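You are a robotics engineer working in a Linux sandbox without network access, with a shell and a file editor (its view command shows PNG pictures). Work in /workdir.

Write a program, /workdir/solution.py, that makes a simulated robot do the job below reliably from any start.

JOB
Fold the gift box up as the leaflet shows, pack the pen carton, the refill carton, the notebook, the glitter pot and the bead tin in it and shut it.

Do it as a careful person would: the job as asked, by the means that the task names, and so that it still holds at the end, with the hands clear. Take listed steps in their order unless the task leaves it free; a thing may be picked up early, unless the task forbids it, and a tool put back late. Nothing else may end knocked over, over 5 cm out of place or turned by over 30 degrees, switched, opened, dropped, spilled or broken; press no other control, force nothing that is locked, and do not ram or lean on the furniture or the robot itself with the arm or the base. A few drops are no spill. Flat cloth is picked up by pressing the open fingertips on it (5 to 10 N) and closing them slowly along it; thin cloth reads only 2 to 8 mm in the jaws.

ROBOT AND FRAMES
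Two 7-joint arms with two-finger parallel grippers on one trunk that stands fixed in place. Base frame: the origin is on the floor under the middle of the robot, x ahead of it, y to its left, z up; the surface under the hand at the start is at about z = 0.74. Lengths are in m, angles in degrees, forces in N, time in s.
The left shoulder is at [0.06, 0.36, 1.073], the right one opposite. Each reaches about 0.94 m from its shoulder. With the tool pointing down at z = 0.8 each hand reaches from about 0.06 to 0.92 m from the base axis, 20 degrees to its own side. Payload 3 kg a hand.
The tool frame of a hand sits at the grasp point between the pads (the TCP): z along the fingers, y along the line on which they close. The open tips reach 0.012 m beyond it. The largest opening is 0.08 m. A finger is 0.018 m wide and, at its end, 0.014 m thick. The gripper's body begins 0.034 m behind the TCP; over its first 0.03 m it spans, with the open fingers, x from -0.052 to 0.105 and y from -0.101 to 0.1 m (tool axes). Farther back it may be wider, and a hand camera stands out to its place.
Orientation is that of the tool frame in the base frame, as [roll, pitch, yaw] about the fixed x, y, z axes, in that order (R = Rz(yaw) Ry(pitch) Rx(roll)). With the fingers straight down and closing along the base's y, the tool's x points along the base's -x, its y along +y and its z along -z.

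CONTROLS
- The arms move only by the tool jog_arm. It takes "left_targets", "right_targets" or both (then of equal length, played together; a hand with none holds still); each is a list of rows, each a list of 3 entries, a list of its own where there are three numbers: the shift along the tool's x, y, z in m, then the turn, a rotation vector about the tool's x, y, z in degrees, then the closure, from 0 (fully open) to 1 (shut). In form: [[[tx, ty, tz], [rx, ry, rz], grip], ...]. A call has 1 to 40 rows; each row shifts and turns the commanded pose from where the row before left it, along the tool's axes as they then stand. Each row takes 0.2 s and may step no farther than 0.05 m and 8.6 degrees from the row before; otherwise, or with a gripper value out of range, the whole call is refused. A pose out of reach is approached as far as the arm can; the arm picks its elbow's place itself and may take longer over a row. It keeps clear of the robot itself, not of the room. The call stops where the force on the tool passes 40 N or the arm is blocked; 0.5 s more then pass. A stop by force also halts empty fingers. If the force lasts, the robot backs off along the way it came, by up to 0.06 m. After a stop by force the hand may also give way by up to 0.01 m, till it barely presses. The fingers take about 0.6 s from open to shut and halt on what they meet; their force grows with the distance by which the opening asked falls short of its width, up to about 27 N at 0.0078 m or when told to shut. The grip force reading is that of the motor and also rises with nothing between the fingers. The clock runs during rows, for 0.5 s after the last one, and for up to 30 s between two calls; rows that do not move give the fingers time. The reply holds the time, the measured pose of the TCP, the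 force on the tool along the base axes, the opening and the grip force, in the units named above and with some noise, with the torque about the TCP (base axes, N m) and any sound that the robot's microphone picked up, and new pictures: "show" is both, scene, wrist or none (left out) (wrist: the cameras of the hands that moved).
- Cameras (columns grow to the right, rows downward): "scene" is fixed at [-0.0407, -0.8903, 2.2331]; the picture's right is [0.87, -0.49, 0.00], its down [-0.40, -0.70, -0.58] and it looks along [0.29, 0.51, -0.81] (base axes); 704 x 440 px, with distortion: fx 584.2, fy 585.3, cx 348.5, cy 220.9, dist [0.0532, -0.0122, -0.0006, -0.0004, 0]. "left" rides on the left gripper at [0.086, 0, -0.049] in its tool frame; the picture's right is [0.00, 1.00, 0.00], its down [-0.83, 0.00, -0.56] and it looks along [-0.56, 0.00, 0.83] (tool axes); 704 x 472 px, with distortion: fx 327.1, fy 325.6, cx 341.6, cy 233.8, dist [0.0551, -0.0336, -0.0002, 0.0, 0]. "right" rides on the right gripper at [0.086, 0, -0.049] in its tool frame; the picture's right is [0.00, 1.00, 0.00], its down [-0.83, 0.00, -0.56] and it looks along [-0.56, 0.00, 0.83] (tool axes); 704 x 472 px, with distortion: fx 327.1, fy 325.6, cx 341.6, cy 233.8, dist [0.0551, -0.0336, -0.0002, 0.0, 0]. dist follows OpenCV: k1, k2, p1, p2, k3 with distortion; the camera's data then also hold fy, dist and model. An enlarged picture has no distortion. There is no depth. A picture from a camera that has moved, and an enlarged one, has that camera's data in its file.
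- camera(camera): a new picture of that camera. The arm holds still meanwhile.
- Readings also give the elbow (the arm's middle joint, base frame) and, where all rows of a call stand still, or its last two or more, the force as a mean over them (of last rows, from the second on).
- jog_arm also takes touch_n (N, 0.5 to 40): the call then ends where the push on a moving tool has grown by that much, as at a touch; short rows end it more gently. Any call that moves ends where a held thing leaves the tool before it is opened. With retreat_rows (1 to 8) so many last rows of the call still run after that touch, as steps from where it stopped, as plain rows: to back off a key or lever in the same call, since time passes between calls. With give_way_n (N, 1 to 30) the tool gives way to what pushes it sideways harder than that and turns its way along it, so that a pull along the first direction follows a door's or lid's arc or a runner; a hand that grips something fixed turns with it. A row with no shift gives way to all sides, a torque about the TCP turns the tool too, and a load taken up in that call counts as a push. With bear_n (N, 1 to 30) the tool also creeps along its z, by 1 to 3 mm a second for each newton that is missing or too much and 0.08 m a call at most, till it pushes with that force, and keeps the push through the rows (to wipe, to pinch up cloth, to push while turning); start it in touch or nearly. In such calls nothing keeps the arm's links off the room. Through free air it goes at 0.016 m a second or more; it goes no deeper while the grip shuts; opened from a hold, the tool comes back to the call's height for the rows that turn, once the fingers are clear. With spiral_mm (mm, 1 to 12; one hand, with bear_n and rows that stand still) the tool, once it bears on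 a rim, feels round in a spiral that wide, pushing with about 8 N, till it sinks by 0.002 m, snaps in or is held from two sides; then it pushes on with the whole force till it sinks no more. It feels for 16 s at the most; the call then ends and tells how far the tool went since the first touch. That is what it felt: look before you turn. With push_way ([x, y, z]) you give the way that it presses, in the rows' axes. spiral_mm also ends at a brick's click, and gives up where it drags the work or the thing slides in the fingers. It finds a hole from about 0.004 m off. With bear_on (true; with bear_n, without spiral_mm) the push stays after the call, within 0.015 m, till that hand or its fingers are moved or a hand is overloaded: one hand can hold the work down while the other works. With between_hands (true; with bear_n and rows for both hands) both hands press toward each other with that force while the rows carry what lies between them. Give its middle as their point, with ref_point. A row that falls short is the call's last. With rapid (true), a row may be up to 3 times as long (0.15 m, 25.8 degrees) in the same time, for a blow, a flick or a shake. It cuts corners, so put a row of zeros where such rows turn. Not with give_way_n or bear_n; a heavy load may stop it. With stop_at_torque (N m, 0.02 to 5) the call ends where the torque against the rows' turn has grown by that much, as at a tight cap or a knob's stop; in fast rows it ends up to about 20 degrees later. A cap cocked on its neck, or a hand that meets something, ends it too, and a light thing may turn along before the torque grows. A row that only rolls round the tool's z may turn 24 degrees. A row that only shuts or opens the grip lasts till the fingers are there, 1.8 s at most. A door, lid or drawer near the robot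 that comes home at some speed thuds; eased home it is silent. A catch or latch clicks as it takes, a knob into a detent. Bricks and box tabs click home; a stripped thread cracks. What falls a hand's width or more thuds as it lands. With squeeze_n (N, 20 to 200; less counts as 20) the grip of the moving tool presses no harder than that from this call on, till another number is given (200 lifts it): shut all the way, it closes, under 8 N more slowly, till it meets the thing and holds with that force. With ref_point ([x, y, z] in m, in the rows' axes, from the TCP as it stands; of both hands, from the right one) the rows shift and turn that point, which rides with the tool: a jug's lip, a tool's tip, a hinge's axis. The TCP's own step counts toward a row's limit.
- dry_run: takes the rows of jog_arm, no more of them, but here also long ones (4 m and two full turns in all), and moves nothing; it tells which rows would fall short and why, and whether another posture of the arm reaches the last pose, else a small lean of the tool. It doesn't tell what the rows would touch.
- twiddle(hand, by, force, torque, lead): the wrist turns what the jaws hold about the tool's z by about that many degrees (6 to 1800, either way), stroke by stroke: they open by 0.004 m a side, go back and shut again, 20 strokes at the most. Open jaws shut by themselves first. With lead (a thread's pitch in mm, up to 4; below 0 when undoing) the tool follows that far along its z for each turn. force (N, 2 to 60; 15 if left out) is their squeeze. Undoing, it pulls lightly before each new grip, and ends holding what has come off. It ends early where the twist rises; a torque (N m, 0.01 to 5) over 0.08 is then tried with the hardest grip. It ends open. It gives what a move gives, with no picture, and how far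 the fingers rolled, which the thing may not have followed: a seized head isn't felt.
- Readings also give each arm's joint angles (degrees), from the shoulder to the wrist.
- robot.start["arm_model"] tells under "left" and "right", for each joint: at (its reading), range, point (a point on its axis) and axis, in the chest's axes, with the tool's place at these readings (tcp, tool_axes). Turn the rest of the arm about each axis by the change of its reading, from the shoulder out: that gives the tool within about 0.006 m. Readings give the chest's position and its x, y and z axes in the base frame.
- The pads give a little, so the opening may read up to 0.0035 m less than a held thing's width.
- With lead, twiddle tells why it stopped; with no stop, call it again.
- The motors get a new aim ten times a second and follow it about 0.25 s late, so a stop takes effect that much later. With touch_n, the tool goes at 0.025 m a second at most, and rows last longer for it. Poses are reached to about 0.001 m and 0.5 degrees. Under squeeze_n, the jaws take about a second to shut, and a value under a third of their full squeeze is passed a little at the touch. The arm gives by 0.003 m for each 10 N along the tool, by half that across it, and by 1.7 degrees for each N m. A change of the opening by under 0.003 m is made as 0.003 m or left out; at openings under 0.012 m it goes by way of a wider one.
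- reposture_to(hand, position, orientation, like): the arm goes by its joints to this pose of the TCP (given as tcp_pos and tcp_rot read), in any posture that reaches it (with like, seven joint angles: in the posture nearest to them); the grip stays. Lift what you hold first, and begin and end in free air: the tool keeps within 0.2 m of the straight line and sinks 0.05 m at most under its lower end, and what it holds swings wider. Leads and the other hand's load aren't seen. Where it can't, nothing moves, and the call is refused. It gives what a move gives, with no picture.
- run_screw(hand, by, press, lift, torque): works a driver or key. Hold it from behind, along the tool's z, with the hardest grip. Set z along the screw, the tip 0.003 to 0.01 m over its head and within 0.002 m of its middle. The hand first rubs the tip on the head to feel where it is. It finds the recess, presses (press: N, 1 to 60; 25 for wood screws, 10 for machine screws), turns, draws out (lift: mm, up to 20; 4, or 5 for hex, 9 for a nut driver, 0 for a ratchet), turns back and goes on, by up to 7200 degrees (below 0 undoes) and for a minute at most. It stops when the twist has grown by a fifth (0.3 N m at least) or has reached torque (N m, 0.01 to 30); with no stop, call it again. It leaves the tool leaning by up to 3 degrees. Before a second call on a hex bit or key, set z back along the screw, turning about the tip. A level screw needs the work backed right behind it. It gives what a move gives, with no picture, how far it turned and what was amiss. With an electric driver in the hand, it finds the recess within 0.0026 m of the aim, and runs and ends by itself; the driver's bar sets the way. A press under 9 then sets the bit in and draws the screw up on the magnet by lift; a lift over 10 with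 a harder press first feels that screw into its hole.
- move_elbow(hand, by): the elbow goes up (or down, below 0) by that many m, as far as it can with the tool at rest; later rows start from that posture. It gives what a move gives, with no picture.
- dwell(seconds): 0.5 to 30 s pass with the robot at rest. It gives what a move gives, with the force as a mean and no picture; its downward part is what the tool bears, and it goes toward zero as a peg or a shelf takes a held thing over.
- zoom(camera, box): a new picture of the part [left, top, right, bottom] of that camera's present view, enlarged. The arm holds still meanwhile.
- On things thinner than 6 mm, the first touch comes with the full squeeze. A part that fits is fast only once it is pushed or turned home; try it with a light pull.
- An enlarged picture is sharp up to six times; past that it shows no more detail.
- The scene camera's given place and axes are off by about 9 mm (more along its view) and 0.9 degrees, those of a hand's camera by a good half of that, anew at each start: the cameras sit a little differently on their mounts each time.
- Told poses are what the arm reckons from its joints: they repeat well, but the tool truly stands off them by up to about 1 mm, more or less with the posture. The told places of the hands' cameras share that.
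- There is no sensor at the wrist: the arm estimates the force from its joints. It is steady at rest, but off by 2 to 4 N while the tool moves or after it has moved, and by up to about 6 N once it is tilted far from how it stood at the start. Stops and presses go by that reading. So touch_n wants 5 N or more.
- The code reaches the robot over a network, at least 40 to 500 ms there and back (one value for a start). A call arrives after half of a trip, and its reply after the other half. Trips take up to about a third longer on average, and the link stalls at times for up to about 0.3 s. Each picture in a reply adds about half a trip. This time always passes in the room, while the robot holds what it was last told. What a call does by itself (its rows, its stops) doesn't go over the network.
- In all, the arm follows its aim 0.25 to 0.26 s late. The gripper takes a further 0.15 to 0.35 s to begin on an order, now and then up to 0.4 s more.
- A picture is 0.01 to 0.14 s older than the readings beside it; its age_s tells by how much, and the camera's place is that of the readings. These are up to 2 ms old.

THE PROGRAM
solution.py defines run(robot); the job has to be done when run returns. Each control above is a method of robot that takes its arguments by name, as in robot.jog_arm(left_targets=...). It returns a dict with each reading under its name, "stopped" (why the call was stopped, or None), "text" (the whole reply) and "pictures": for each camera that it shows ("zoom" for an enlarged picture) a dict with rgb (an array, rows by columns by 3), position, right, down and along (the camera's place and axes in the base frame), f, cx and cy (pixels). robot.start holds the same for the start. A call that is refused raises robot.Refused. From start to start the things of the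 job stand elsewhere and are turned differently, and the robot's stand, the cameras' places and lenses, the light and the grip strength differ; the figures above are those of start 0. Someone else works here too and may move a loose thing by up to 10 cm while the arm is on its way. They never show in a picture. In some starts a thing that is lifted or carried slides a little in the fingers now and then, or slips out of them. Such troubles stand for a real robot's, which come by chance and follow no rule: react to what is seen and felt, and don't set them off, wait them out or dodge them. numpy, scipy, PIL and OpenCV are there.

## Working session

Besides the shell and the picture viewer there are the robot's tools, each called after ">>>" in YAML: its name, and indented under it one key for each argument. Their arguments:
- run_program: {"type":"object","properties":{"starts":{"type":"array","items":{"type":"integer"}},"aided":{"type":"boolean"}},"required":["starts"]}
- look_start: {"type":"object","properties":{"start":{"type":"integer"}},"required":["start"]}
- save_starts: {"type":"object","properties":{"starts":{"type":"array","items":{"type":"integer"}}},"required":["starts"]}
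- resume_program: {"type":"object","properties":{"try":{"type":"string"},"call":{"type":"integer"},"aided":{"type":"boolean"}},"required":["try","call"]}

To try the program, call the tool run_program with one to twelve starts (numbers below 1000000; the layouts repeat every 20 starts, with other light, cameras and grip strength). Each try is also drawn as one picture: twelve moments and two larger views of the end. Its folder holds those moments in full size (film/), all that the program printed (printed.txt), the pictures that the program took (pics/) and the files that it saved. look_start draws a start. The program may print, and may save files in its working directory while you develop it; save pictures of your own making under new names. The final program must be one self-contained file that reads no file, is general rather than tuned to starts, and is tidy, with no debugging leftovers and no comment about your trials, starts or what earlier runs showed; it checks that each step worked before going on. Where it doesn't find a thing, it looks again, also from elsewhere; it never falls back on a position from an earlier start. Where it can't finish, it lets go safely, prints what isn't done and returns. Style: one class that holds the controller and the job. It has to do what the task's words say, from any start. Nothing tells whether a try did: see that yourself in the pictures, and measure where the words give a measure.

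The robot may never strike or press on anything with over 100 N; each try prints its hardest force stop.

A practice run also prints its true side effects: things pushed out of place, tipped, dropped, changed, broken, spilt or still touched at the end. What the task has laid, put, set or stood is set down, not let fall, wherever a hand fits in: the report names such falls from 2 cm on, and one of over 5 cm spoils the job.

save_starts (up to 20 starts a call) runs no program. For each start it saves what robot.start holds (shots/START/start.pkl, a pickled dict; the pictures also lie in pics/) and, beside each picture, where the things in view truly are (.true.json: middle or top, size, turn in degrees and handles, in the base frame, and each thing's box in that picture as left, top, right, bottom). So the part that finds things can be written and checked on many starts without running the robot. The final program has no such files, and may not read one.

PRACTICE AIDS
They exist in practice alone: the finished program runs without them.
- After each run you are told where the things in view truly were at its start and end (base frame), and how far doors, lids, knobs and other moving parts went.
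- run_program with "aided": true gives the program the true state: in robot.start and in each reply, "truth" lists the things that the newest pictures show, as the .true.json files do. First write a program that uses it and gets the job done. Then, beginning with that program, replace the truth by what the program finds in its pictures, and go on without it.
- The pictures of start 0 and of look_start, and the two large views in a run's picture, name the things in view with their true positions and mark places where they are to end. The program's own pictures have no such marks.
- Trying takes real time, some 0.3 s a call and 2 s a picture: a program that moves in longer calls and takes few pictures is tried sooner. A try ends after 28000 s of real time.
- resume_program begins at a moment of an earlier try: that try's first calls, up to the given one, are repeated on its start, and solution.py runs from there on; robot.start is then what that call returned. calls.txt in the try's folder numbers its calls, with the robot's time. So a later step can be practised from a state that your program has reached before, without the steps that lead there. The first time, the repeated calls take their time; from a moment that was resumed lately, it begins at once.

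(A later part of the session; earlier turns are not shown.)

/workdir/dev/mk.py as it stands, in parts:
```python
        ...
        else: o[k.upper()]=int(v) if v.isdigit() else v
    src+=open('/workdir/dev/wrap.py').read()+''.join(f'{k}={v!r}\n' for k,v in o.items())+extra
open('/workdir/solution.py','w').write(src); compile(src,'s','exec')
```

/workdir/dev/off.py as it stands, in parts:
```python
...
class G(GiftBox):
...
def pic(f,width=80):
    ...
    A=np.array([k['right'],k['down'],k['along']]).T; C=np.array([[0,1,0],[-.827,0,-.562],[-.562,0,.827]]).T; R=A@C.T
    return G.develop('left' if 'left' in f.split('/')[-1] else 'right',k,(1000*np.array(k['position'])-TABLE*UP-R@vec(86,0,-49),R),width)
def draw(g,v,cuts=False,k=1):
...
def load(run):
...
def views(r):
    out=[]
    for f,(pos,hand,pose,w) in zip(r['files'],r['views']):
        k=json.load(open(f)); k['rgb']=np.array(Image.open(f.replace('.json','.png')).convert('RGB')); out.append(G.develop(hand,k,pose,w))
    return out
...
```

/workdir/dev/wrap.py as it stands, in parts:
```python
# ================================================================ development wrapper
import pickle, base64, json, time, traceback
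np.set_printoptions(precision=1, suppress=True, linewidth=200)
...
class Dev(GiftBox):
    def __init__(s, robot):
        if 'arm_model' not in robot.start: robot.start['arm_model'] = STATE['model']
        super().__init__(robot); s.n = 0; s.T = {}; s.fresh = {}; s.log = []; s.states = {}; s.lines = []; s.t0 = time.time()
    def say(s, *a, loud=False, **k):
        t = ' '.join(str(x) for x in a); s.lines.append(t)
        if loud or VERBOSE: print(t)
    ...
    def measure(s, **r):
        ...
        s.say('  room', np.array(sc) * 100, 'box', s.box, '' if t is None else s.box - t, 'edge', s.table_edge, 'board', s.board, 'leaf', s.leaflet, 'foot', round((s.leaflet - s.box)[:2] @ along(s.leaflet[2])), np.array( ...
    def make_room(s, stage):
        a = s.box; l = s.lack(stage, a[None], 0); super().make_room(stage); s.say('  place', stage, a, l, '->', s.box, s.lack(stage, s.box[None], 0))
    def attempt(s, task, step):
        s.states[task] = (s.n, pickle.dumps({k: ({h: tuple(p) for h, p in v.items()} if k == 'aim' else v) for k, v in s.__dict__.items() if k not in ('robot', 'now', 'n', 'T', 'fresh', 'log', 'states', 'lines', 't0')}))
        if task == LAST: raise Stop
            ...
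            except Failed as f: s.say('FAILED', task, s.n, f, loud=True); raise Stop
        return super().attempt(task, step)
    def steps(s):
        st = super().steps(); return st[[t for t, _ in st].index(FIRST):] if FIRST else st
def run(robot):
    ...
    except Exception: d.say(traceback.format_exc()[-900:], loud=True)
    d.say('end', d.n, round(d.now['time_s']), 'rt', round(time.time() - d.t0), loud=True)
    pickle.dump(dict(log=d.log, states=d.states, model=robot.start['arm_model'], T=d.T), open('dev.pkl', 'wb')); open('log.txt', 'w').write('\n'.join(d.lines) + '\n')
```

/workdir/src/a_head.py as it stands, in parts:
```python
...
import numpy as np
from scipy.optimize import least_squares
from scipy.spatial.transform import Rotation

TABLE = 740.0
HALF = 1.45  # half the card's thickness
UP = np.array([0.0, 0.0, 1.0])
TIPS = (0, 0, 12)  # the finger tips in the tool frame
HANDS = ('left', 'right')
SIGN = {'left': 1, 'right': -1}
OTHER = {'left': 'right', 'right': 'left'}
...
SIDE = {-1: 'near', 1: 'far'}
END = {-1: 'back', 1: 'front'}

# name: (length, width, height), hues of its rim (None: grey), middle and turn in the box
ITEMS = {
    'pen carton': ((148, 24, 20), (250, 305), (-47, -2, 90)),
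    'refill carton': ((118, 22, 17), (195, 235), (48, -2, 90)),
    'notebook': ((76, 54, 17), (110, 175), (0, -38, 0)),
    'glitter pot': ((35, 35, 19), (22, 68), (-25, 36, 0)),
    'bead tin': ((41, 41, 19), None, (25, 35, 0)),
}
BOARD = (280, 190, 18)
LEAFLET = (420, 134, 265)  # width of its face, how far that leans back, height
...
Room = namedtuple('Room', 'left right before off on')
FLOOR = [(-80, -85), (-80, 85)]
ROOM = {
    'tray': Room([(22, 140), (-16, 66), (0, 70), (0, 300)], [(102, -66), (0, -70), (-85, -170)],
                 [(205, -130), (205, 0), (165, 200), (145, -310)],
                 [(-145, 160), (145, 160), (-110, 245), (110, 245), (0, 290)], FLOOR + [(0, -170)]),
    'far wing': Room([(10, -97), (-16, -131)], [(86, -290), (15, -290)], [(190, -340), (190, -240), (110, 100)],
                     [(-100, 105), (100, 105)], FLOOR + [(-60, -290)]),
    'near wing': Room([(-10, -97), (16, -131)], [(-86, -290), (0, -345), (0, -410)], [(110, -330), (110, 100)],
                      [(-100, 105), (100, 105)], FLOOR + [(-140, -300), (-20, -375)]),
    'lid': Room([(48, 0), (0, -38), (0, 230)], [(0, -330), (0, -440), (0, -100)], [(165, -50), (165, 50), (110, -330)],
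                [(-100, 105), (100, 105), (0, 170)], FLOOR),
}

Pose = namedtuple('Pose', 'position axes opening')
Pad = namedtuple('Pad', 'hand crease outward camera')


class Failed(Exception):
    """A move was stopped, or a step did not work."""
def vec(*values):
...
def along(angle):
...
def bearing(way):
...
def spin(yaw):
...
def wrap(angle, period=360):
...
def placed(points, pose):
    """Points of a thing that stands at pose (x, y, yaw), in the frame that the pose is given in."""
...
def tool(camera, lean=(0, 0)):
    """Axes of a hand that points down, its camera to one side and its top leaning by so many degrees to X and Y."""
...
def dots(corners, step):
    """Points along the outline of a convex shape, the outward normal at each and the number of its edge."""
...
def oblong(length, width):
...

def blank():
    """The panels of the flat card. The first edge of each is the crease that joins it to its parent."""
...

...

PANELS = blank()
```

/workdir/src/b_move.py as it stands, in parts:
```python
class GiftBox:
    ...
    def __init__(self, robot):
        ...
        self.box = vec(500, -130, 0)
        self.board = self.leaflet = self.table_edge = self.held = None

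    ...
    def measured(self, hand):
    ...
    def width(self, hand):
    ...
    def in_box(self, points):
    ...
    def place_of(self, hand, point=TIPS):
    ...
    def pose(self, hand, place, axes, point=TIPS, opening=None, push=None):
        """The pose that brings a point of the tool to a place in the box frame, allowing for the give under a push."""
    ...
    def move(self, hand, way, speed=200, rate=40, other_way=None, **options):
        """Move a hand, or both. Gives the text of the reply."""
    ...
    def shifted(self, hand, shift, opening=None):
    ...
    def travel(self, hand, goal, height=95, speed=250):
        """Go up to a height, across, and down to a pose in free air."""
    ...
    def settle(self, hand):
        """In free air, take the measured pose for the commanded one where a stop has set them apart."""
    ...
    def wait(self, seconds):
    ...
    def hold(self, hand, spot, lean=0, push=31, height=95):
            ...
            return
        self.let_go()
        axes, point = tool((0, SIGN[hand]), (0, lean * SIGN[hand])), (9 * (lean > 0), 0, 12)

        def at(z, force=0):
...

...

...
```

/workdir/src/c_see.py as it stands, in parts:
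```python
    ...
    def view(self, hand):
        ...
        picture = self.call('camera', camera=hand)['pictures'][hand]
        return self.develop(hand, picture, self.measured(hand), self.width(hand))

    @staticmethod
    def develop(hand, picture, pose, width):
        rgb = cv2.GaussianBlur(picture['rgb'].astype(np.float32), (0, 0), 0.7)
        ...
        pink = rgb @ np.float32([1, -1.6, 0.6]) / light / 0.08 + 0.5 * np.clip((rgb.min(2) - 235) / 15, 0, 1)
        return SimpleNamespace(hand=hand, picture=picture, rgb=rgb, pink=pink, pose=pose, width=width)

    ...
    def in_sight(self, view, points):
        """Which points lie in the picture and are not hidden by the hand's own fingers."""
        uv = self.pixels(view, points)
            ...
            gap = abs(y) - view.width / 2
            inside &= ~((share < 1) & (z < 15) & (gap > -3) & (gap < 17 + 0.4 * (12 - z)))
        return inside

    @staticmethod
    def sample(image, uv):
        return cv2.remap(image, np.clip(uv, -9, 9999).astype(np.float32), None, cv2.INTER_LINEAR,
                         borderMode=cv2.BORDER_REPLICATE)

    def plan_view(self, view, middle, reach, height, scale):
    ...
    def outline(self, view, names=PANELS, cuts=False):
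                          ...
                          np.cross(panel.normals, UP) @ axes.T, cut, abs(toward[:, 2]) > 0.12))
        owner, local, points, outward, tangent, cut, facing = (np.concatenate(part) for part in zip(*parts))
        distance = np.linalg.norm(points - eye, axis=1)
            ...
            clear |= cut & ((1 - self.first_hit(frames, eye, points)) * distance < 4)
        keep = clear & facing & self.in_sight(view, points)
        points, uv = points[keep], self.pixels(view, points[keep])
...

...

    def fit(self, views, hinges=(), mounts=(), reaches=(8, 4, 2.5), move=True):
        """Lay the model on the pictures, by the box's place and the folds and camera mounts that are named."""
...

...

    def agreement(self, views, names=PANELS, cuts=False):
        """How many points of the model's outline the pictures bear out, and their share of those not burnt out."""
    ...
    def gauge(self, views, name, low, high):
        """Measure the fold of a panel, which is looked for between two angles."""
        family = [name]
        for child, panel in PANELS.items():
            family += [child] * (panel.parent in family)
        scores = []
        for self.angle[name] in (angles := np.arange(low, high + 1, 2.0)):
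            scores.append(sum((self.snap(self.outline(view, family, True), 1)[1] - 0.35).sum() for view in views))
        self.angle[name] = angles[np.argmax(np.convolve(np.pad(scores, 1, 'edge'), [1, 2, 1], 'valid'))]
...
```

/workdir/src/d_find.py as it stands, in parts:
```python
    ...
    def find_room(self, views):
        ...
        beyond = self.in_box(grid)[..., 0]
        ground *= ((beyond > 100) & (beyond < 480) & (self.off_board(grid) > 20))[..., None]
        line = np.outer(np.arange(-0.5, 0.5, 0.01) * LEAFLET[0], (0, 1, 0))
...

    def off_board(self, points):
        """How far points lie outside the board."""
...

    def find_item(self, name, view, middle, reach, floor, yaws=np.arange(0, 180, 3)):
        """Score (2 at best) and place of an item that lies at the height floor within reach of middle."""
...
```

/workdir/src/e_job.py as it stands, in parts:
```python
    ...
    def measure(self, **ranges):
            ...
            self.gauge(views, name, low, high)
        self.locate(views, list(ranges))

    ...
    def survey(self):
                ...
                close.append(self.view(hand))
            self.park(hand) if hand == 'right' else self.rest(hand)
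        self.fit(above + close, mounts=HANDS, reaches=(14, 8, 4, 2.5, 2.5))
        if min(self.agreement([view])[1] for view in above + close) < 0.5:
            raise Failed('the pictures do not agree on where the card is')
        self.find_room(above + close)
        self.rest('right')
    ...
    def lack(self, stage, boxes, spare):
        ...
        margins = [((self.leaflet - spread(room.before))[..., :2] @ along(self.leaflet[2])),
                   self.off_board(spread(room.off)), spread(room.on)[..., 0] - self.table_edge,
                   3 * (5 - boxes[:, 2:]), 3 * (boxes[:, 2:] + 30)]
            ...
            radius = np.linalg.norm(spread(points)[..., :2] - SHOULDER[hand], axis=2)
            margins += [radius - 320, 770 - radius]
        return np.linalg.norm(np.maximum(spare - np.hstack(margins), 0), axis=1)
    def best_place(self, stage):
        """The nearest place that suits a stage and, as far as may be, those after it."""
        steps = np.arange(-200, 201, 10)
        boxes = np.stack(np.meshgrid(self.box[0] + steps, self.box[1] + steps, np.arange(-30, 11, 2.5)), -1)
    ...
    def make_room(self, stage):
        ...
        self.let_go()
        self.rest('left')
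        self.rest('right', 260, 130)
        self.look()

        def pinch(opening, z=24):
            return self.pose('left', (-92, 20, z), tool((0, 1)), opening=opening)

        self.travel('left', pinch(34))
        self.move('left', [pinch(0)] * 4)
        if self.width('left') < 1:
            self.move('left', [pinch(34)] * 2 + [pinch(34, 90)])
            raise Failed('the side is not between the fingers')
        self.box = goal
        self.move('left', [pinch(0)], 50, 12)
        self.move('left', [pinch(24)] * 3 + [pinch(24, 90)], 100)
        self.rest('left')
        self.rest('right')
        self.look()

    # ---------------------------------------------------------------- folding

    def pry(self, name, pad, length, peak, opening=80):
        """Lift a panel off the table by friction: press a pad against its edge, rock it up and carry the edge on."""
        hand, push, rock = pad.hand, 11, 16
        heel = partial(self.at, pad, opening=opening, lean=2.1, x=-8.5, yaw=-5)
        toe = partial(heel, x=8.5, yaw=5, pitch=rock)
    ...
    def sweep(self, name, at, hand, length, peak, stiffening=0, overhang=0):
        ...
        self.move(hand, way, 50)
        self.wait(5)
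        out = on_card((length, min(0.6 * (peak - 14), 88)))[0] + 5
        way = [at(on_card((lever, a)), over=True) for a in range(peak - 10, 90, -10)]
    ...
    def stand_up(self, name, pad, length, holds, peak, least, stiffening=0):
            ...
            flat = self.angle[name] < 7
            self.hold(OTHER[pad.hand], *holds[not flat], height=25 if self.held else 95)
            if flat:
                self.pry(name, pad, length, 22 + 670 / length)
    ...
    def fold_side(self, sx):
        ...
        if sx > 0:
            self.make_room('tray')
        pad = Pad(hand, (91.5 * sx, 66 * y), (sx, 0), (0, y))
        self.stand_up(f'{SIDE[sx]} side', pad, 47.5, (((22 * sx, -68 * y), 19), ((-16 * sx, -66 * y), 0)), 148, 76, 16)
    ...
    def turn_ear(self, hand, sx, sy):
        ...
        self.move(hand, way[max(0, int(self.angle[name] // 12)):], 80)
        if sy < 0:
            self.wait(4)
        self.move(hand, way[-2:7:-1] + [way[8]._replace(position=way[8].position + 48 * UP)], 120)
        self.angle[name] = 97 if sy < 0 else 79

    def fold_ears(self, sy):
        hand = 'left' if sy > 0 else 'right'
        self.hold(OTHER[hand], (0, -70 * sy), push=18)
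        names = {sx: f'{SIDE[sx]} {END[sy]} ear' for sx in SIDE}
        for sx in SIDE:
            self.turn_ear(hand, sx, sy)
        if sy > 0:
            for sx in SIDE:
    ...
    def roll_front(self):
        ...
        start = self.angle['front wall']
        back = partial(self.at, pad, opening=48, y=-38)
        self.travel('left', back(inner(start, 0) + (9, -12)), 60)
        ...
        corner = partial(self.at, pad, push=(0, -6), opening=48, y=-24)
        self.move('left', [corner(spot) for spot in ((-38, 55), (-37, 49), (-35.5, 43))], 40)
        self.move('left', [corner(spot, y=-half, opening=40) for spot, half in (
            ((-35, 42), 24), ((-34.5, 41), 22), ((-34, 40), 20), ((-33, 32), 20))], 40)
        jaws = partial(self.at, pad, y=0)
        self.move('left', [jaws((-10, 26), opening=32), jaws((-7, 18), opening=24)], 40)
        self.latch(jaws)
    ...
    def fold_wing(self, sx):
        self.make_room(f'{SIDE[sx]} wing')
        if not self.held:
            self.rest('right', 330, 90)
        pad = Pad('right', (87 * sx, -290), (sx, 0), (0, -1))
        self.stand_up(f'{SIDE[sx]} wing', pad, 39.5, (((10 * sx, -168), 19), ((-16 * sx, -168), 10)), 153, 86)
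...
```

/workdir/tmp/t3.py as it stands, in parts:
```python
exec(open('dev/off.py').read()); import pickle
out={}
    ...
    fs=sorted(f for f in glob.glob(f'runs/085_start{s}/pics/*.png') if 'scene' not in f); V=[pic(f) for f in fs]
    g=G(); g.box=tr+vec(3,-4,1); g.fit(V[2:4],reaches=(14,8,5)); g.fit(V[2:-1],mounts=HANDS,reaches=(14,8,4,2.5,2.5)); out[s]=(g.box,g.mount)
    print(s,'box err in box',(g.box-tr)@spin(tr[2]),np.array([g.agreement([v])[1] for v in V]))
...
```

View /workdir/tmp/m.png

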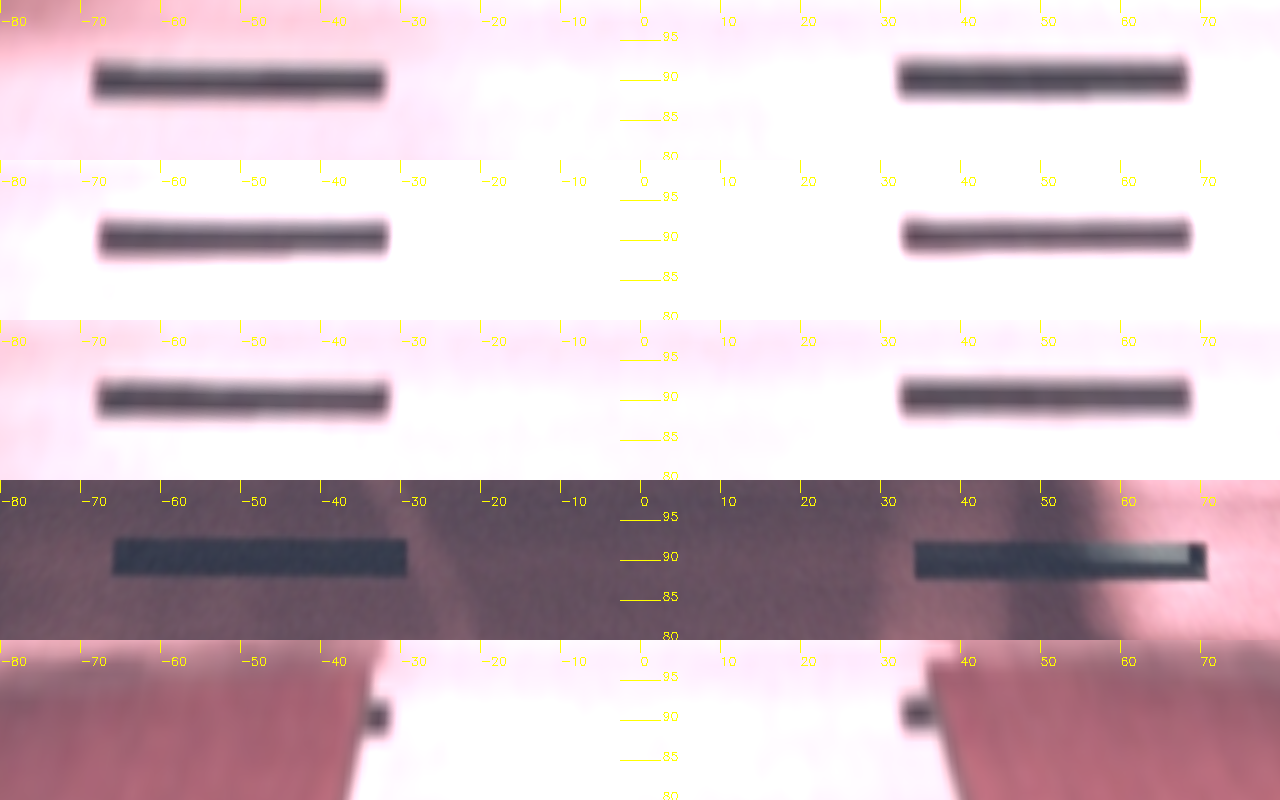

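```bash
cd /workdir; python3 - <<'EOF'
s=open('src/a_head.py').read()
s=s.replace("PANELS = blank()","""PANELS = blank()
SLOTS = [np.concatenate(part) for part in zip(*(dots(np.add(oblong(36.5, 4.6), (x, 90.2)), 3) for x in (-50, 50)))]""")
open('src/a_head.py','w').write(s)
s=open('src/c_see.py').read()
s=s.replace("return self.develop(hand, picture, self.measured(hand), self.width(hand))","return self.develop(hand, picture, self.measured(hand), self.width(hand), self.measured(OTHER[hand]))")
s=s.replace("def develop(hand, picture, pose, width):","def develop(hand, picture, pose, width, other):").replace("pose=pose, width=width)","pose=pose, width=width, other=other)")
s=s.replace('''are not hidden by the hand's own fingers."""''','''are hidden neither by the hand's fingers nor by the other hand."""''')
s=s.replace("""            inside &= ~((share < 1) & (z < 15) & (gap > -3) & (gap < 17 + 0.4 * (12 - z)))
        return inside
""","""            inside &= ~((share < 1) & (z < 15) & (gap > -3) & (gap < 17 + 0.4 * (12 - z)))
        position, axes = view.other
        start, way = (self.eye(view)[0] - position) @ axes, (points - self.eye(view)[0]) @ axes + 1e-9
        for low, high in HAND_HULL:
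            ends = np.stack([(low - start) / way, (high - start) / way])
            inside &= np.maximum(ends.min(0).max(-1), 0) > np.minimum(ends.max(0).min(-1), 1)
        return inside
""")
a=s.index("        owner, local, points, outward"); b=s.index("        keep = clear")
s=s[:a]+"""        if 'floor' in names:
            (axes, origin), (local, inward, _) = frames['floor'], SLOTS
            local, near = local + HALF * UP, np.linalg.norm(eye - placed((0, 90, 0), self.box)) < 300
            parts.append((np.full(len(local), 'floor', object), local, local @ axes.T + origin, -inward @ axes.T,
                          np.cross(inward, UP) @ axes.T, np.full(len(local), True), np.full(len(local), near)))
        owner, local, points, outward, tangent, cut, facing = (np.concatenate(part) for part in zip(*parts))
        distance = np.linalg.norm(points - eye, axis=1)
        clear = np.isinf(self.first_hit(frames, eye, points + outward * (3 + distance / 150)[:, None]))
        clear |= cut & ((1 - self.first_hit(frames, eye, points)) * distance < 2)
"""+s[b:]
a=s.index("    def fit("); b=s.index("    def agreement(")
s=s[:a]+'''    def fit(self, views, loose=(), reaches=(8, 4, 2.5), calibrate=False):
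        """Lay the model on the pictures, by the place of the box and its folds, of which the loose ones are little known.

        The cameras may shift a little to suit; to calibrate, they may shift more, and the shift is kept.
        """
        def take(values):
            self.box = values[:3]
            self.angle.update(zip(hinges, values[3:]))
            self.mount = dict(zip(HANDS, values[-12:].reshape(2, 6)))

        def offsets(values):
            take(values)
            frames, rows = self.shape(), []
            for edges in found:
                points = np.empty_like(edges.local)
                for name in set(edges.owner):
                    mine = edges.owner == name
                    points[mine] = edges.local[mine] @ frames[name][0].T + frames[name][1]
                rows.append(((self.pixels(edges.view, points) - edges.uv) * edges.normal).sum(1))
            return np.concatenate(rows)

        hinges, mount = [name for name in PANELS if self.angle[name] or name in loose], self.mount
        values = guess = np.r_[self.box, [self.angle[name] for name in hinges], mount['left'], mount['right']]
        doubt = np.r_[vec(5, 5, 1.5) / (4 if self.held else 1), [5 if name in loose else 2 for name in hinges],
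                      np.repeat([0.4, 0.12] * 2, 3) * (8 if calibrate else 1)]
        for reach in reaches:
            found = [self.outline(view) for view in views]
            shift, sharp = np.hstack([self.snap(edges, reach) for edges in found])
            noise = np.hypot(0.5, 0.5 / np.concatenate([edges.scale for edges in found])) * reach / 2.5
            slope = np.stack([offsets(values + nudge) for nudge in np.diag(doubt / 100)], 1) * 100 / noise[:, None]
            step = np.zeros(len(values))
            for _ in range(15):
                weighted = slope.T * 0.3 * sharp * (sharp > 0.4) / (1 + (slope @ step - shift / noise) ** 2)
                step = np.linalg.solve(weighted @ slope + np.eye(len(step)),
                                       weighted @ (shift / noise) + (guess - values) / doubt)
            values = values + step * doubt
            take(values)
        if not calibrate:
            self.mount = mount

'''+s[b:]
open('src/c_see.py','w').write(s)
s=open('src/a_head.py').read()
s=s.replace("from scipy.optimize import least_squares\n","")
s=s.replace("HANDS = (","HAND_HULL = np.array([[(-55, -104, -130), (34, 104, -32)], [(-60, -50, -330), (108, 50, -28)],\n                      [(-11, -62, -34), (11, 62, 13)]])  # body, wrist with camera, fingers\nHANDS = (")
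open('src/a_head.py','w').write(s)
s=open('src/e_job.py').read()
s=s.replace("self.fit(above + close, mounts=HANDS, reaches=(14, 8, 4, 2.5, 2.5))","self.fit(above + close, reaches=(14, 8, 4, 2.5, 2.5), calibrate=True)")
open('src/e_job.py','w').write(s)
s=open('dev/off.py').read()
s=s.replace("R),width)","R),width,(vec(0,0,5000),np.eye(3)))")
s=s.replace("""    for f,(pos,hand,pose,w) in zip(r['files'],r['views']):""","""    for i,(f,(pos,hand,pose,w)) in enumerate(zip(r['files'],r['views'])):""").replace("G.develop(hand,k,pose,w))","G.develop(hand,k,pose,w,r['views'][1-i][2]))")
open('dev/off.py','w').write(s)
EOF
sed -i 's/g.fit(V\[2:-1\],mounts=HANDS,reaches=(14,8,4,2.5,2.5))/g.fit(V[2:-1],reaches=(14,8,4,2.5,2.5),calibrate=True)/' tmp/t3.py
cat > tmp/t6.py <<'EOF'
exec(open('dev/off.py').read())
D=load(sys.argv[1]); g=None
V=[pic(f) for f in sorted(f for f in glob.glob(f'runs/{sys.argv[1]}/pics/*.png') if 'scene' not in f)[2:10]]
g=G(); g.box=D['log'][0]['box0']; g.fit(V,reaches=(14,8,4,2.5,2.5),calibrate=True); print(g.box,g.mount,D['log'][0]['mount'])
prev=None
for r in D['log']:
    t=time.time(); V=views(r); g.held=r['held']
    if prev is not None:
        if np.abs(r['box0']-prev['box']).max()>3: g.box=r['box0']
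        for n in PANELS:
            if r['angle0'][n]!=prev['angle'][n]: g.angle[n]=r['angle0'][n]
    for n,(a,b) in (r['ranges'] or {}).items():
        g.gauge(V,n,a,b)
        if 'side' in n and g.angle[n]>50: g.angle.update({n.replace('side',e+' ear'):-11 for e in END.values()})
    g.locate(V,r['hinges']); prev=r
    print(r['n'],(g.box-r['tbox'])@spin(g.box[2]),'%d %.2f'%g.agreement(V),{n:(round(float(g.angle[n])),round(a)) for n,a in r['tang'].items() if n in r['hinges'] or abs(a-g.angle[n])>2.5},'%.1f'%(time.time()-t))
EOF
python3 tmp/t6.py 086_start8; python3 tmp/t3.py | grep -v "^   \["
```

```text
[ 528.51 -111.8   -16.22] {'left': array([-4.19, -3.26, -2.23,  0.24,  0.23,  0.19]), 'right': array([ 4.17,  3.  ,  2.73, -0.32,  0.25, -0.12])} {'left': array([-3.89, -2.96, -2.11,  0.27,  0.2 ,  0.18]), 'right': array([ 3.8 ,  3.14,  2.86, -0.32,  0.3 , -0.12])}
22 [ 0.61 -0.27 -0.3 ] 283 0.82 {} 0.1
28 [ 0.17 -0.33 -0.29] 82 0.62 {} 0.1
37 [ 0.09 -0.55  0.1 ] 123 0.68 {'near side': (12, 12)} 0.2
41 [-0.59 -0.93  0.11] 134 0.95 {} 0.1
50 [-0.48 -0.94  0.01] 122 0.99 {'near side': (85, 85)} 0.2
57 [-0.27 -1.    0.07] 464 0.97 {} 0.2
65 [ 0.18 -0.77  0.58] 423 0.97 {} 0.1
68 [ 0.16 -1.09  0.59] 218 0.97 {} 0.1
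74 [ 0.09 -0.62  0.54] 89 0.97 {} 0.1
83 [ 0.39 -0.1  -0.07] 120 0.98 {'far side': (11, 12)} 0.2
87 [ 0.47 -0.96 -0.07] 145 0.82 {} 0.1
96 [0.43 0.05 0.56] 104 0.88 {'far side': (85, 84)} 0.3
102 [ 0.26 -0.26  0.63] 192 0.96 {} 0.1
116 [ 0.14 -0.38  0.61] 149 0.99 {'near side': (81, 77), 'far side': (81, 78)} 0.4
121 [ 0.06  0.33 -0.28] 183 0.98 {'far back ear': (94, 88)} 0.1
137 [-0.49 -0.04 -0.49] 90 0.83 {'near side': (79, 85), 'near front ear': (76, 79), 'far back ear': (94, 88)} 0.4
141 [ 0.72 -0.16 -0.28] 148 0.92 {'far front ear': (76, 79), 'far back ear': (94, 88)} 0.1
147 [ 0.43  0.06 -0.21] 39 0.85 {'near front ear': (76, 79), 'far front ear': (76, 79), 'far back ear': (94, 88)} 0.1
156 [ 0.47  0.3  -0.2 ] 79 0.95 {'front wall': (21, 20), 'near front ear': (76, 79), 'near back ear': (92, 90), 'far front ear': (76, 79), 'far back ear': (94, 88)} 0.2
162 [-0.22  0.58 -0.7 ] 76 0.85 {'front wall': (48, 46), 'near side': (85, 80), 'near front ear': (76, 79), 'near back ear': (92, 90), 'far side': (83, 80), 'far back ear': (94, 88)} 0.2
20 box err in box [ 0.83 -1.35 -0.29] [1.   1.   0.98 1.   0.99 1.   1.   0.99 0.99 1.   0.97]
   1.86 [ 1.9 -4.9] 0 | 1.92 [ 1.4 -3.9] 0 | 1.77 [ 1.6 -4.1] 0 | 1.94 [ 1.  -4.2]  | 1.47 [-0.2 -4. ]  | 3.7
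21 box err in box [ 0.68  0.02 -0.55] [1.   1.   1.   1.   0.98 0.98 0.99 0.99 0.96 0.99 1.  ]
   1.86 [-0.4 -1.4] 0 | 1.78 [ 1.4 -1.1] 0 | 1.85 [ 0.9 -1.4] 0 | 1.48 [ 1.  -2.2]  | 1.48 [ 1.5 -1.2]  | 3.4
24 box err in box [-1.18  0.91  0.18] [1.   1.   1.   0.99 0.98 0.99 0.99 0.99 0.98 0.99 1.  ]
   1.77 [-1.4  0.9] 0 | 1.84 [-0.6  0.1] 0 | 1.64 [ 0.1 -0.4] 0 | 1.80 [-1.5  1. ]  | 1.48 [-0.8  1. ]  | 3.6
29 box err in box [-0.77 -0.43  0.56] [0.98 1.   1.   0.99 0.99 0.98 1.   0.99 1.   0.98 1.  ]
   1.74 [ 0.1 -0.6] 0 | 1.87 [-0.1 -0.9] 0 | 1.83 [ 0.1 -1.4] 0 | 1.97 [ 0.5 -1.8]  | 1.46 [ 1.  -1.2]  | 3.5
31 box err in box [ 0.29  0.4  -0.17] [1.   1.   1.   0.99 0.99 1.   1.   0.99 1.   0.99 0.97]
   1.80 [-0.4  0.6] 0 | 1.26 [0.1 1.1] 0 | 1.81 [-1.1  1.6] 0 | 1.08 [-0.8  0.2]  | 1.44 [-1.   0.2]  | 3.4
33 box err in box [ 0.96 -0.53  0.32] [1.   0.99 0.99 1.   1.   1.   0.93 0.99 0.99 0.98 1.  ]
   1.93 [ 1.4 -1.4] 0 | 1.55 [ 1.4 -1.9] 0 | 1.84 [ 1.4 -0.6] 0 | 1.94 [ 1.5 -1.5]  | 1.46 [ 1.8 -2. ]  | 3.3
34 box err in box [-0.49 -0.23 -0.09] [0.99 1.   0.98 0.99 1.   1.   1.   1.   1.   0.99 1.  ]
   1.87 [-0.9 -0.6] 0 | 1.75 [-0.9 -0.6] 0 | 1.77 [-0.6  1.1] 0 | 1.96 [-1.5  0.5]  | 1.35 [-2.2  0. ]  | 3.4
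35 box err in box [-0.91  0.03 -0.19] [0.89 1.   0.99 1.   0.96 1.   0.98 0.99 1.   0.99 1.  ]
   1.93 [-0.9  0.4] 0 | 1.80 [-1.4 -0.1] 0 | 1.85 [-0.9  0.9] 0 | 1.94 [-0.8 -0.8]  | 1.38 [-2.  -0.8]  | 3.4
39 box err in box [-0.19  0.84 -0.26] [0.   0.   1.   1.   0.99 0.99 0.99 0.99 1.   0.99 0.89]
   1.52 [1.1 2.9] 0 | 1.90 [1.6 2.4] 0 | 1.51 [0.4 2.9] 0 | 1.91 [0.2 1.8]  | 1.38 [-0.2  2. ]  | 3.4
```

```bash
cd /workdir; python3 - <<'EOF'
def edit(f,*pairs):
    s=open(f).read()
    for a,b in pairs:
        assert a in s,(f,a[:60])
        s=s.replace(a,b)
    open(f,'w').write(s)
s=open('src/a_head.py').read()
a=s.index("FLOOR = ["); b=s.index("Pose = ")
s=s[:a]+'''FLOOR = [(-80, -85), (-80, 85)]
FRONT = [(-140, 158), (-88, 205), (0, 205), (88, 205), (140, 158)]
TRAY = [(-100, 105), (0, 105), (100, 105)]
ROOM = {
    'far side': Room([(22, 140), (-16, 66)], [(102, -66), (20, -66)], [(200, -130), (200, 0), (145, 155), (135, -310)],
                     FRONT, FLOOR),
    'tray': Room([(0, 70), (85, 170), (0, 300)], [(0, -70), (-85, -170), (85, -170)],
                 [(165, -150), (165, 150), (135, -310)], FRONT + [(-110, 245), (0, 260), (110, 245)], FLOOR),
    'far wing': Room([(10, -97), (-16, -131)], [(86, -290), (15, -290)], [(190, -340), (190, -240), (110, 100)],
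                     TRAY, FLOOR + [(-60, -290)]),
    'near wing': Room([(-10, -97), (16, -131)], [(-86, -290), (0, -345), (0, -410)], [(110, -330), (110, 100)],
                      TRAY, FLOOR + [(-140, -300), (-20, -375)]),
    'lid': Room([(95, 0), (0, -38), (0, 230)], [(0, -330), (0, -440), (0, -100)], [(175, -50), (175, 50), (110, -330)],
                TRAY + [(0, 150)], FLOOR),
}

'''+s[b:]
open('src/a_head.py','w').write(s)
edit('src/a_head.py',("(0, -38, 0))","(0, -38, 180))"),("(-25, 36, 0))","(-25, 36, 180))"),("(25, 35, 0))","(25, 35, 180))"),
 ("middle and turn in the box","its place in the box and the bearing of the camera there"),
 ("BOARD = (","ASIDE = 18  # how far the cartons are pushed on toward the sides, where the fingers could not set them\nBOARD = ("),
 ("def blank():",'''def outside(points, pose, size):
    """How far points lie outside an oblong that stands at pose (x, y, yaw)."""
    beyond = abs(((points - vec(*pose[:2], 0)) @ spin(pose[2]))[..., :2]) - vec(*size[:2]) / 2
    return np.linalg.norm(np.maximum(beyond, 0), axis=-1) + np.minimum(beyond.max(-1), 0)


def family(name):
    """A panel and all that hang on it."""
    return [name] + [kin for child, panel in PANELS.items() if panel.parent == name for kin in family(child)]


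def blank():'''))
s=open('src/d_find.py').read(); a=s.index("    def off_board"); b=s.index("    def find_item"); open('src/d_find.py','w').write(s[:a]+s[b:])
edit('src/d_find.py',("self.off_board(grid)","outside(grid, self.board, BOARD)"))
edit('src/c_see.py',("""        family = [name]
        for child, panel in PANELS.items():
            family += [child] * (panel.parent in family)
""",""),("self.outline(view, family, True)","self.outline(view, family(name), True)"))
edit('src/b_move.py',("        self.board = self.leaflet","        self.items = {}\n        self.board = self.leaflet"))
s=open('src/e_job.py').read()
a=s.index("        self.let_go()\n        self.rest('left')\n        self.rest('right', 260, 130)"); b=s.index("    # ---------------------------------------------------------------- folding")
s=s[:a]+'''
        def pinch(opening, z=24):
            return self.pose('left', (-92, 20, z), tool((0, 1)), opening=opening)

        self.let_go()
        self.rest('right', 330)
        self.travel('left', pinch(40, 85))
        self.look()
        self.travel('left', pinch(40), 85)
        self.move('left', [pinch(0)] * 4)
        gripped = 1 < self.width('left') < 6
        if gripped:
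            self.box = goal
            self.move('left', [pinch(0)], 60, 15)
        self.move('left', [pinch(24)] * 3 + [pinch(24, 90)], 100)
        self.rest('right', 330)
        self.look()
        if not gripped:
            raise Failed('the side is not between the fingers')

'''+s[b:]
open('src/e_job.py','w').write(s)
edit('src/e_job.py',("self.off_board(spread(room.off))","outside(spread(room.off), self.board, BOARD)"),("radius - 320","radius - 310"),
 ("np.arange(-200, 201, 10)","np.arange(-130, 131, 10)"),
 ("self.locate(views, list(ranges))","self.locate(views, [kin for name in ranges for kin in family(name)])"),
 ("self.make_room('tray')\n        pad","self.make_room('far side')\n        pad"),
 ("""        self.rest(hand)
        self.let_go()
        self.rest(OTHER[hand])

    def turn_ear""","""        self.angle.update({f'{SIDE[sx]} {end} ear': -11 for end in END.values()})
        self.rest(hand)

    def turn_ear"""),
 ("""        self.hold(OTHER[hand], (0, -70 * sy), push=18)
        names = {sx: f'{SIDE[sx]} {END[sy]} ear' for sx in SIDE}
        for sx in SIDE:
            self.turn_ear(hand, sx, sy)
""","""        if sy < 0:
            self.make_room('tray')
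        self.hold(OTHER[hand], (0, -70 * sy), push=18)
        names = {sx: f'{SIDE[sx]} {END[sy]} ear' for sx in SIDE}
        for sx, name in names.items():
            if self.angle[name] < 66:
                self.turn_ear(hand, sx, sy)
"""),
 ("""        if sy < 0:
            self.let_go()
            self.rest(OTHER[hand])

    def roll_front""","""        if min(self.angle[name] for name in names.values()) < 66:
            raise Failed('an ear does not stay in')

    def roll_front"""),
 ("back = partial(self.at, pad, opening=48, y=-38)","back = partial(self.at, pad, opening=14, y=-21)"),
 ("""((-38, 55), (-37, 49), (-35.5, 43))], 40)
        self.move('left', [corner(spot, y=-half, opening=40) for spot, half in (
            ((-35, 42), 24), ((-34.5, 41), 22), ((-34, 40), 20), ((-33, 32), 20))], 40)
""","""((-38, 55), (-37, 49), (-36, 44))], 40)
        self.move('left', [corner((out, z), y=-half, opening=38) for out, z, half in (
            (-36, 44, 24), (-35.5, 44, 22), (-35, 44, 20), (-34.5, 43, 19), (-34, 40, 19), (-33.5, 32, 19))], 40)
"""),
 ("jaws((-10, 26), opening=32)","jaws((-11, 26), opening=32)"),
 ("""        self.rest('left')
        self.let_go()
        self.rest('right')
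        self.measure(**{'front wall'""","""        self.rest('left')
        self.let_go()
        self.rest('right', 330)
        self.measure(**{'front wall'"""),
 ("""        if not self.held:
            self.rest('right', 330, 90)
""",""),
 ("""        self.let_go()
        self.hold('left', (0, 50), push=18)""","""        self.make_room('lid')
        self.hold('left', (0, 50), push=18)"""),
 ("height=25 if self.held else 95)\n            if flat","height=25 if self.held and self.held[1] in dict(holds) else 95)\n            if flat"),
)
edit('src/b_move.py',("""        self.let_go()
        axes, point = tool((0, SIGN""","""        last, _ = self.held or (hand, None)
        self.let_go()
        if last != hand:
            self.rest(last)
        axes, point = tool((0, SIGN"""))
edit('src/g_shut.py',("        self.wait(5)\n",""))
EOF
cat > src/f_pack.py <<'EOF'

    # ---------------------------------------------------------------- packing

    def floor_at(self, place):
        """The height of what lies under a place: the floor of the box, the board or the table."""
        point = vec(*place[:2], 0)
        if outside(point, self.box, (183, 193)) < 0:
            return 2 * HALF
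        return BOARD[2] if outside(point, self.board, BOARD) < 0 else 0

    def spot_item(self, name, view, middle, reach):
        """Look for an item within reach of a place, and note where it lies."""
        floor = self.floor_at(middle)
        score, place = self.find_item(name, view, middle, reach, floor)
        if self.floor_at(place) != floor:
            score, place = self.find_item(name, view, place, 40, self.floor_at(place))
        if score > SURE[ITEMS[name][1] is None]:
            self.items[name] = place
            return True
        return False

    def seek_items(self, names, places):
        """Look straight down on one place after another until all the items are found."""
        axes = tool((0, 1), (0, -34.2))
        for place in places:
            self.travel('left', Pose(vec(place[0], place[1] - 30, 350) - axes @ (86, 0, -49), axes, 80), 200)
            view = self.view('left')
            names = [name for name in names if not self.spot_item(name, view, place, 190)]
            if not names:
                return
        raise Failed(f'the {names[0]} is not to be seen')

    @staticmethod
    def over(place, z, opening=None):
        """The finger tips at height z over a place, the camera toward its yaw and raised a little to clear the walls."""
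        axes = tool(along(place[2]), -3 * along(place[2]))
        return Pose(vec(*place[:2], z) - axes @ TIPS, axes, opening)

    def grip_for(self, name):
        """Place and yaw at which to take an item: across its width, with the fingers clear of the other things."""
        (length, width, _), _, (_, _, heading) = ITEMS[name]
        place = self.items[name]
        fingers = [(x, y * (width / 2 + 22), 0) for x in (-9, 9) for y in (-1, 1)]

        def cost(yaw):
            points = placed(fingers, (*place[:2], yaw))
            gaps = [outside(points, at, ITEMS[other][0]) for other, at in self.items.items() if other != name]
            gap = np.min([abs(outside(points, self.box, (183, 193))) - 10, *gaps])
            return abs(wrap(yaw - heading - self.box[2])) + 30 * max(0, 5 - gap)

        yaws = heading + self.box[2] + np.arange(-90, 90, 15) if length == width else (place[2], place[2] + 180)
        return vec(*place[:2], min(yaws, key=cost))

    def approach(self, name):
        """Bring the open hand over an item, and make sure of its place from there."""
        for _ in range(4):
            grip = self.grip_for(name)
            self.travel('left', self.over(grip, 85, min(80, ITEMS[name][0][1] + 30)), 85)
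            if not self.spot_item(name, self.view('left'), grip, 60):
                beside = placed((0, 200, 0), self.box)
                self.seek_items([name], (grip, self.board, beside, self.box))
            elif np.linalg.norm(self.items[name][:2] - grip[:2]) < 15:
                return
        raise Failed(f'the {name} is not where it was seen')

    def lower(self, place, z):
        """Go down to height z, or until the hand meets something. Gives how far it stayed above z."""
        try:
            self.move('left', [self.over(place, z)], 25, touch_n=8)
        except Failed as stop:
            print(f'Going down: {stop}')
        return self.place_of('left')[2] - z

    def holds(self, name):
        return -5 < self.width('left') - min(ITEMS[name][0][1:]) and self.width('left') < ITEMS[name][0][1] + 3

    def pick(self, name):
        width, grip = ITEMS[name][0][1], self.grip_for(name)
        z = self.floor_at(grip) + GRIP
        self.travel('left', self.over(grip, 62, width + 16), 62)
        if self.lower(grip, z) < 4:
            self.move('left', [self.over(grip, z, 0)] * 4)
        else:
            self.move('left', [self.over(grip, 62)], 80)
            self.settle('left')
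        return self.holds(name)

    def carry(self, name):
        """Take the item in the hand over its place in the tray. Gives where the hand has to set it down."""
        x, y, heading = ITEMS[name][2]

        def goal():
            return vec(*placed((x, y, 0), self.box)[:2], self.box[2] + heading)

        self.travel('left', self.over(goal(), CARRY), CARRY, 200)
        view = self.view('left')
        self.locate([view, self.view('right')])
        hand = vec(*self.measured('left')[0][:2], bearing(self.measured('left')[1][:, 0]))
        score, seen = self.find_item(name, view, hand, 30, CARRY - GRIP, hand[2] + np.arange(-6, 7, 3))
        slide = (seen - hand)[:2] @ along(hand[2]) if score > 0.8 else 0
        return goal() - vec(*(slide * along(goal()[2])), 0)

    def put(self, name):
        place = self.carry(name)
        if not self.holds(name):
            raise Failed(f'the {name} has slipped out')
        self.move('left', [self.over(place, CARRY)] * 2)
        if self.lower(place, 2 * HALF + GRIP - 1) > 12:
            self.move('left', [self.over(place, CARRY)], 60)
            self.settle('left')
            raise Failed(f'the {name} does not go in')
        self.move('left', [self.shifted('left', 0, self.width('left') + 12)] * 3 + [self.over(place, 85)], 80)
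        self.settle('left')
        self.items[name] = place

    def nudge(self, name):
        """Push a carton on toward its side wall with the inner pad; the outer finger stays outside the tray."""
        (_, width, _), _, (x, _, _) = ITEMS[name]
        now, y, _ = self.in_box(vec(*self.items[name][:2], 0))

        def pad(middle, z):
            place = placed((middle + np.sign(x) * (40 - width / 2), y, 0), self.box)
            return self.over(vec(*place[:2], self.box[2] + 90), z, 80)

        start, end = np.sign(x) * max(abs(now) - 8, abs(x) - 12), x + np.sign(x) * ASIDE
        self.travel('left', pad(start, 12), 70)
        self.move('left', [pad(end, 12)], 30)
        self.move('left', [pad(end - 6 * np.sign(x), 12), pad(end - 6 * np.sign(x), 70)], 100)
        self.items[name] = vec(*placed((end, y, 0), self.box)[:2], self.items[name][2])

    def amiss(self, name, aside=0):
        """How far an item's ends lie from where they belong, across and along the tray."""
        (length, width, _), _, (x, y, heading) = ITEMS[name]
        place = self.items[name]
        error = abs(self.in_box(vec(*place[:2], 0))[:2] - (x + np.sign(x) * aside, y))
        return error + abs(along(wrap(place[2] - self.box[2] - heading, 180))[1]) * vec(length - width, 0) / 2

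    def pack(self, name):
        aside = ASIDE * ('carton' in name)
        if not self.items:
            self.seek_items(list(ITEMS), [self.board, self.board + (60, 60, 0), self.board - (60, 60, 0)])
        for _ in range(7):
            if self.holds(name):
                self.put(name)
            self.approach(name)
            if (self.amiss(name, aside) < (8, 10)).all():
                return
            if aside and (self.amiss(name) < (14, 10)).all():
                self.nudge(name)
            else:
                self.pick(name)
        raise Failed(f'the {name} does not get to its place')
EOF
python3 - <<'EOF'
s=open('/workdir/src/a_head.py').read()
s=s.replace("ASIDE = 18","SURE = (0.95, 1.1)  # the score from which a coloured and a grey item count as found\nGRIP = 7  # height of the finger tips over the bottom of a held item\nCARRY = 70  # height of the finger tips while they carry\nASIDE = 18")
open('/workdir/src/a_head.py','w').write(s)
s=open('/workdir/dev/wrap.py').read()
s=s.replace("    def make_room(s","""    def find_item(s, name, view, middle, reach, floor, *a):
        sc, p = super().find_item(name, view, middle, reach, floor, *a); t = s.T.get(name)
        e = '' if not t else (p[:2] - 1000 * vec(*t['centre'][:2]), round(wrap(p[2] - t['yaw'], 90)), round(1000 * t['centre'][2] - TABLE - floor - ITEMS[name][0][2] / 2), s.n - s.fresh[name])
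        s.say('  item', s.n, name[:4], 'r', reach, 'fl', round(floor), '%.2f' % sc, s.in_box(vec(*p[:2], 0))[:2], *e, 'w%.1f' % s.width('left'))
        s.ilog.append(dict(n=s.n, name=name, view=(view.picture['position'], view.hand, view.pose, view.width, view.other), middle=middle, reach=reach, floor=floor, truth=t, mount=dict(s.mount), box=s.box))
        return sc, p
    def make_room(s""").replace("s.log = [];","s.log = []; s.ilog = [];").replace("'fresh', 'log',","'fresh', 'log', 'ilog',").replace("dict(log=d.log,","dict(log=d.log, ilog=d.ilog,")
s=s.replace("    def steps(s):","    def back_off(s):\n        s.say('  back off', s.n); super().back_off()\n    def steps(s):")
s=s.replace("        return super().attempt(task, step)","""        def logged():
            try: step()
            except Failed as f: s.say('FAILED', task, s.n, f); raise
        return super().attempt(task, logged)""")
s=s.replace("t = ' '.join(str(x) for x in a); s.lines.append(t)","t = ' '.join(str(x) for x in a); open('log.txt', 'a').write(t + '\\n')").replace("; open('log.txt', 'w').write('\\n'.join(d.lines) + '\\n')","")
s=s.replace("d.say('end', d.n,","d.say('end', resource.getrusage(0).ru_maxrss // 1024, 'MB', d.n,").replace("import pickle,","import resource, pickle,")
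open('/workdir/dev/wrap.py','w').write(s)
EOF
python3 tmp/t4.py; /usr/bin/time -v python3 tmp/t6.py 086_start8 2>&1 | grep -E "Maximum res"; free -m; python3 -m pyflakes solution.py 2>&1 | head -3
```

```text
20 [ 577. -106.  -32.] | far side 6->0 [ 537.  -106.   -12.5] 
21 [ 478. -153.    0.] | far side 83->0 [ 398.  -193.    -2.5] | tray 64->0 [ 438. -153.    5.] | far wing 63->0 [ 408.  -183.    -2.5] | near wing 38->0 [ 488.  -113.    -2.5] | lid 54->0 [ 428.  -113.    -2.5] 
24 [ 477. -219.   20.] | far side 105->0 [ 437.  -199.    -2.5] | tray 36->0 [ 467.  -229.    -2.5] | far wing 76->0 [ 457. -169.  -10.] | near wing 36->0 [ 477. -119.    0.] 
29 [523. -38.  21.] | far side 48->0 [523.  -38.   -2.5] 
31 [559. -73.  11.] | far side 19->0 [559.  -33.   -2.5] | near wing 12->0 [599.  -13.   -2.5] 
33 [584. -45. -32.] | far side 6->0 [594. -45.  -5.] 
34 [ 666. -146.   -9.] | far side 20->0 [556.  -96.   -2.5] | near wing 12->0 [596.  -16.   -2.5] 
35 [ 410. -128.   12.] | far side 40->0 [ 380.  -178.    -2.5] | tray 82->0 [ 430. -268.    5.] | far wing 91->0 [ 420.  -178.    -2.5] | near wing 29->0 [ 460. -138.    0.] | lid 56->0 [ 390.  -138.    -2.5] 
39 [ 360. -163.    6.] | far side 3->0 [ 370.  -163.    -2.5] | tray 90->0 [ 430. -263.    5.] | far wing 85->0 [ 410.  -183.    -2.5] | near wing 36->0 [ 450.  -143.     2.5] | lid 51->0 [ 390.  -163.    -2.5] 
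               total        used        free      shared  buff/cache   available
Mem:            3984         318        3612          13         277        3666
Swap:              0           0           0
python3.13: No module named pyflakes
```

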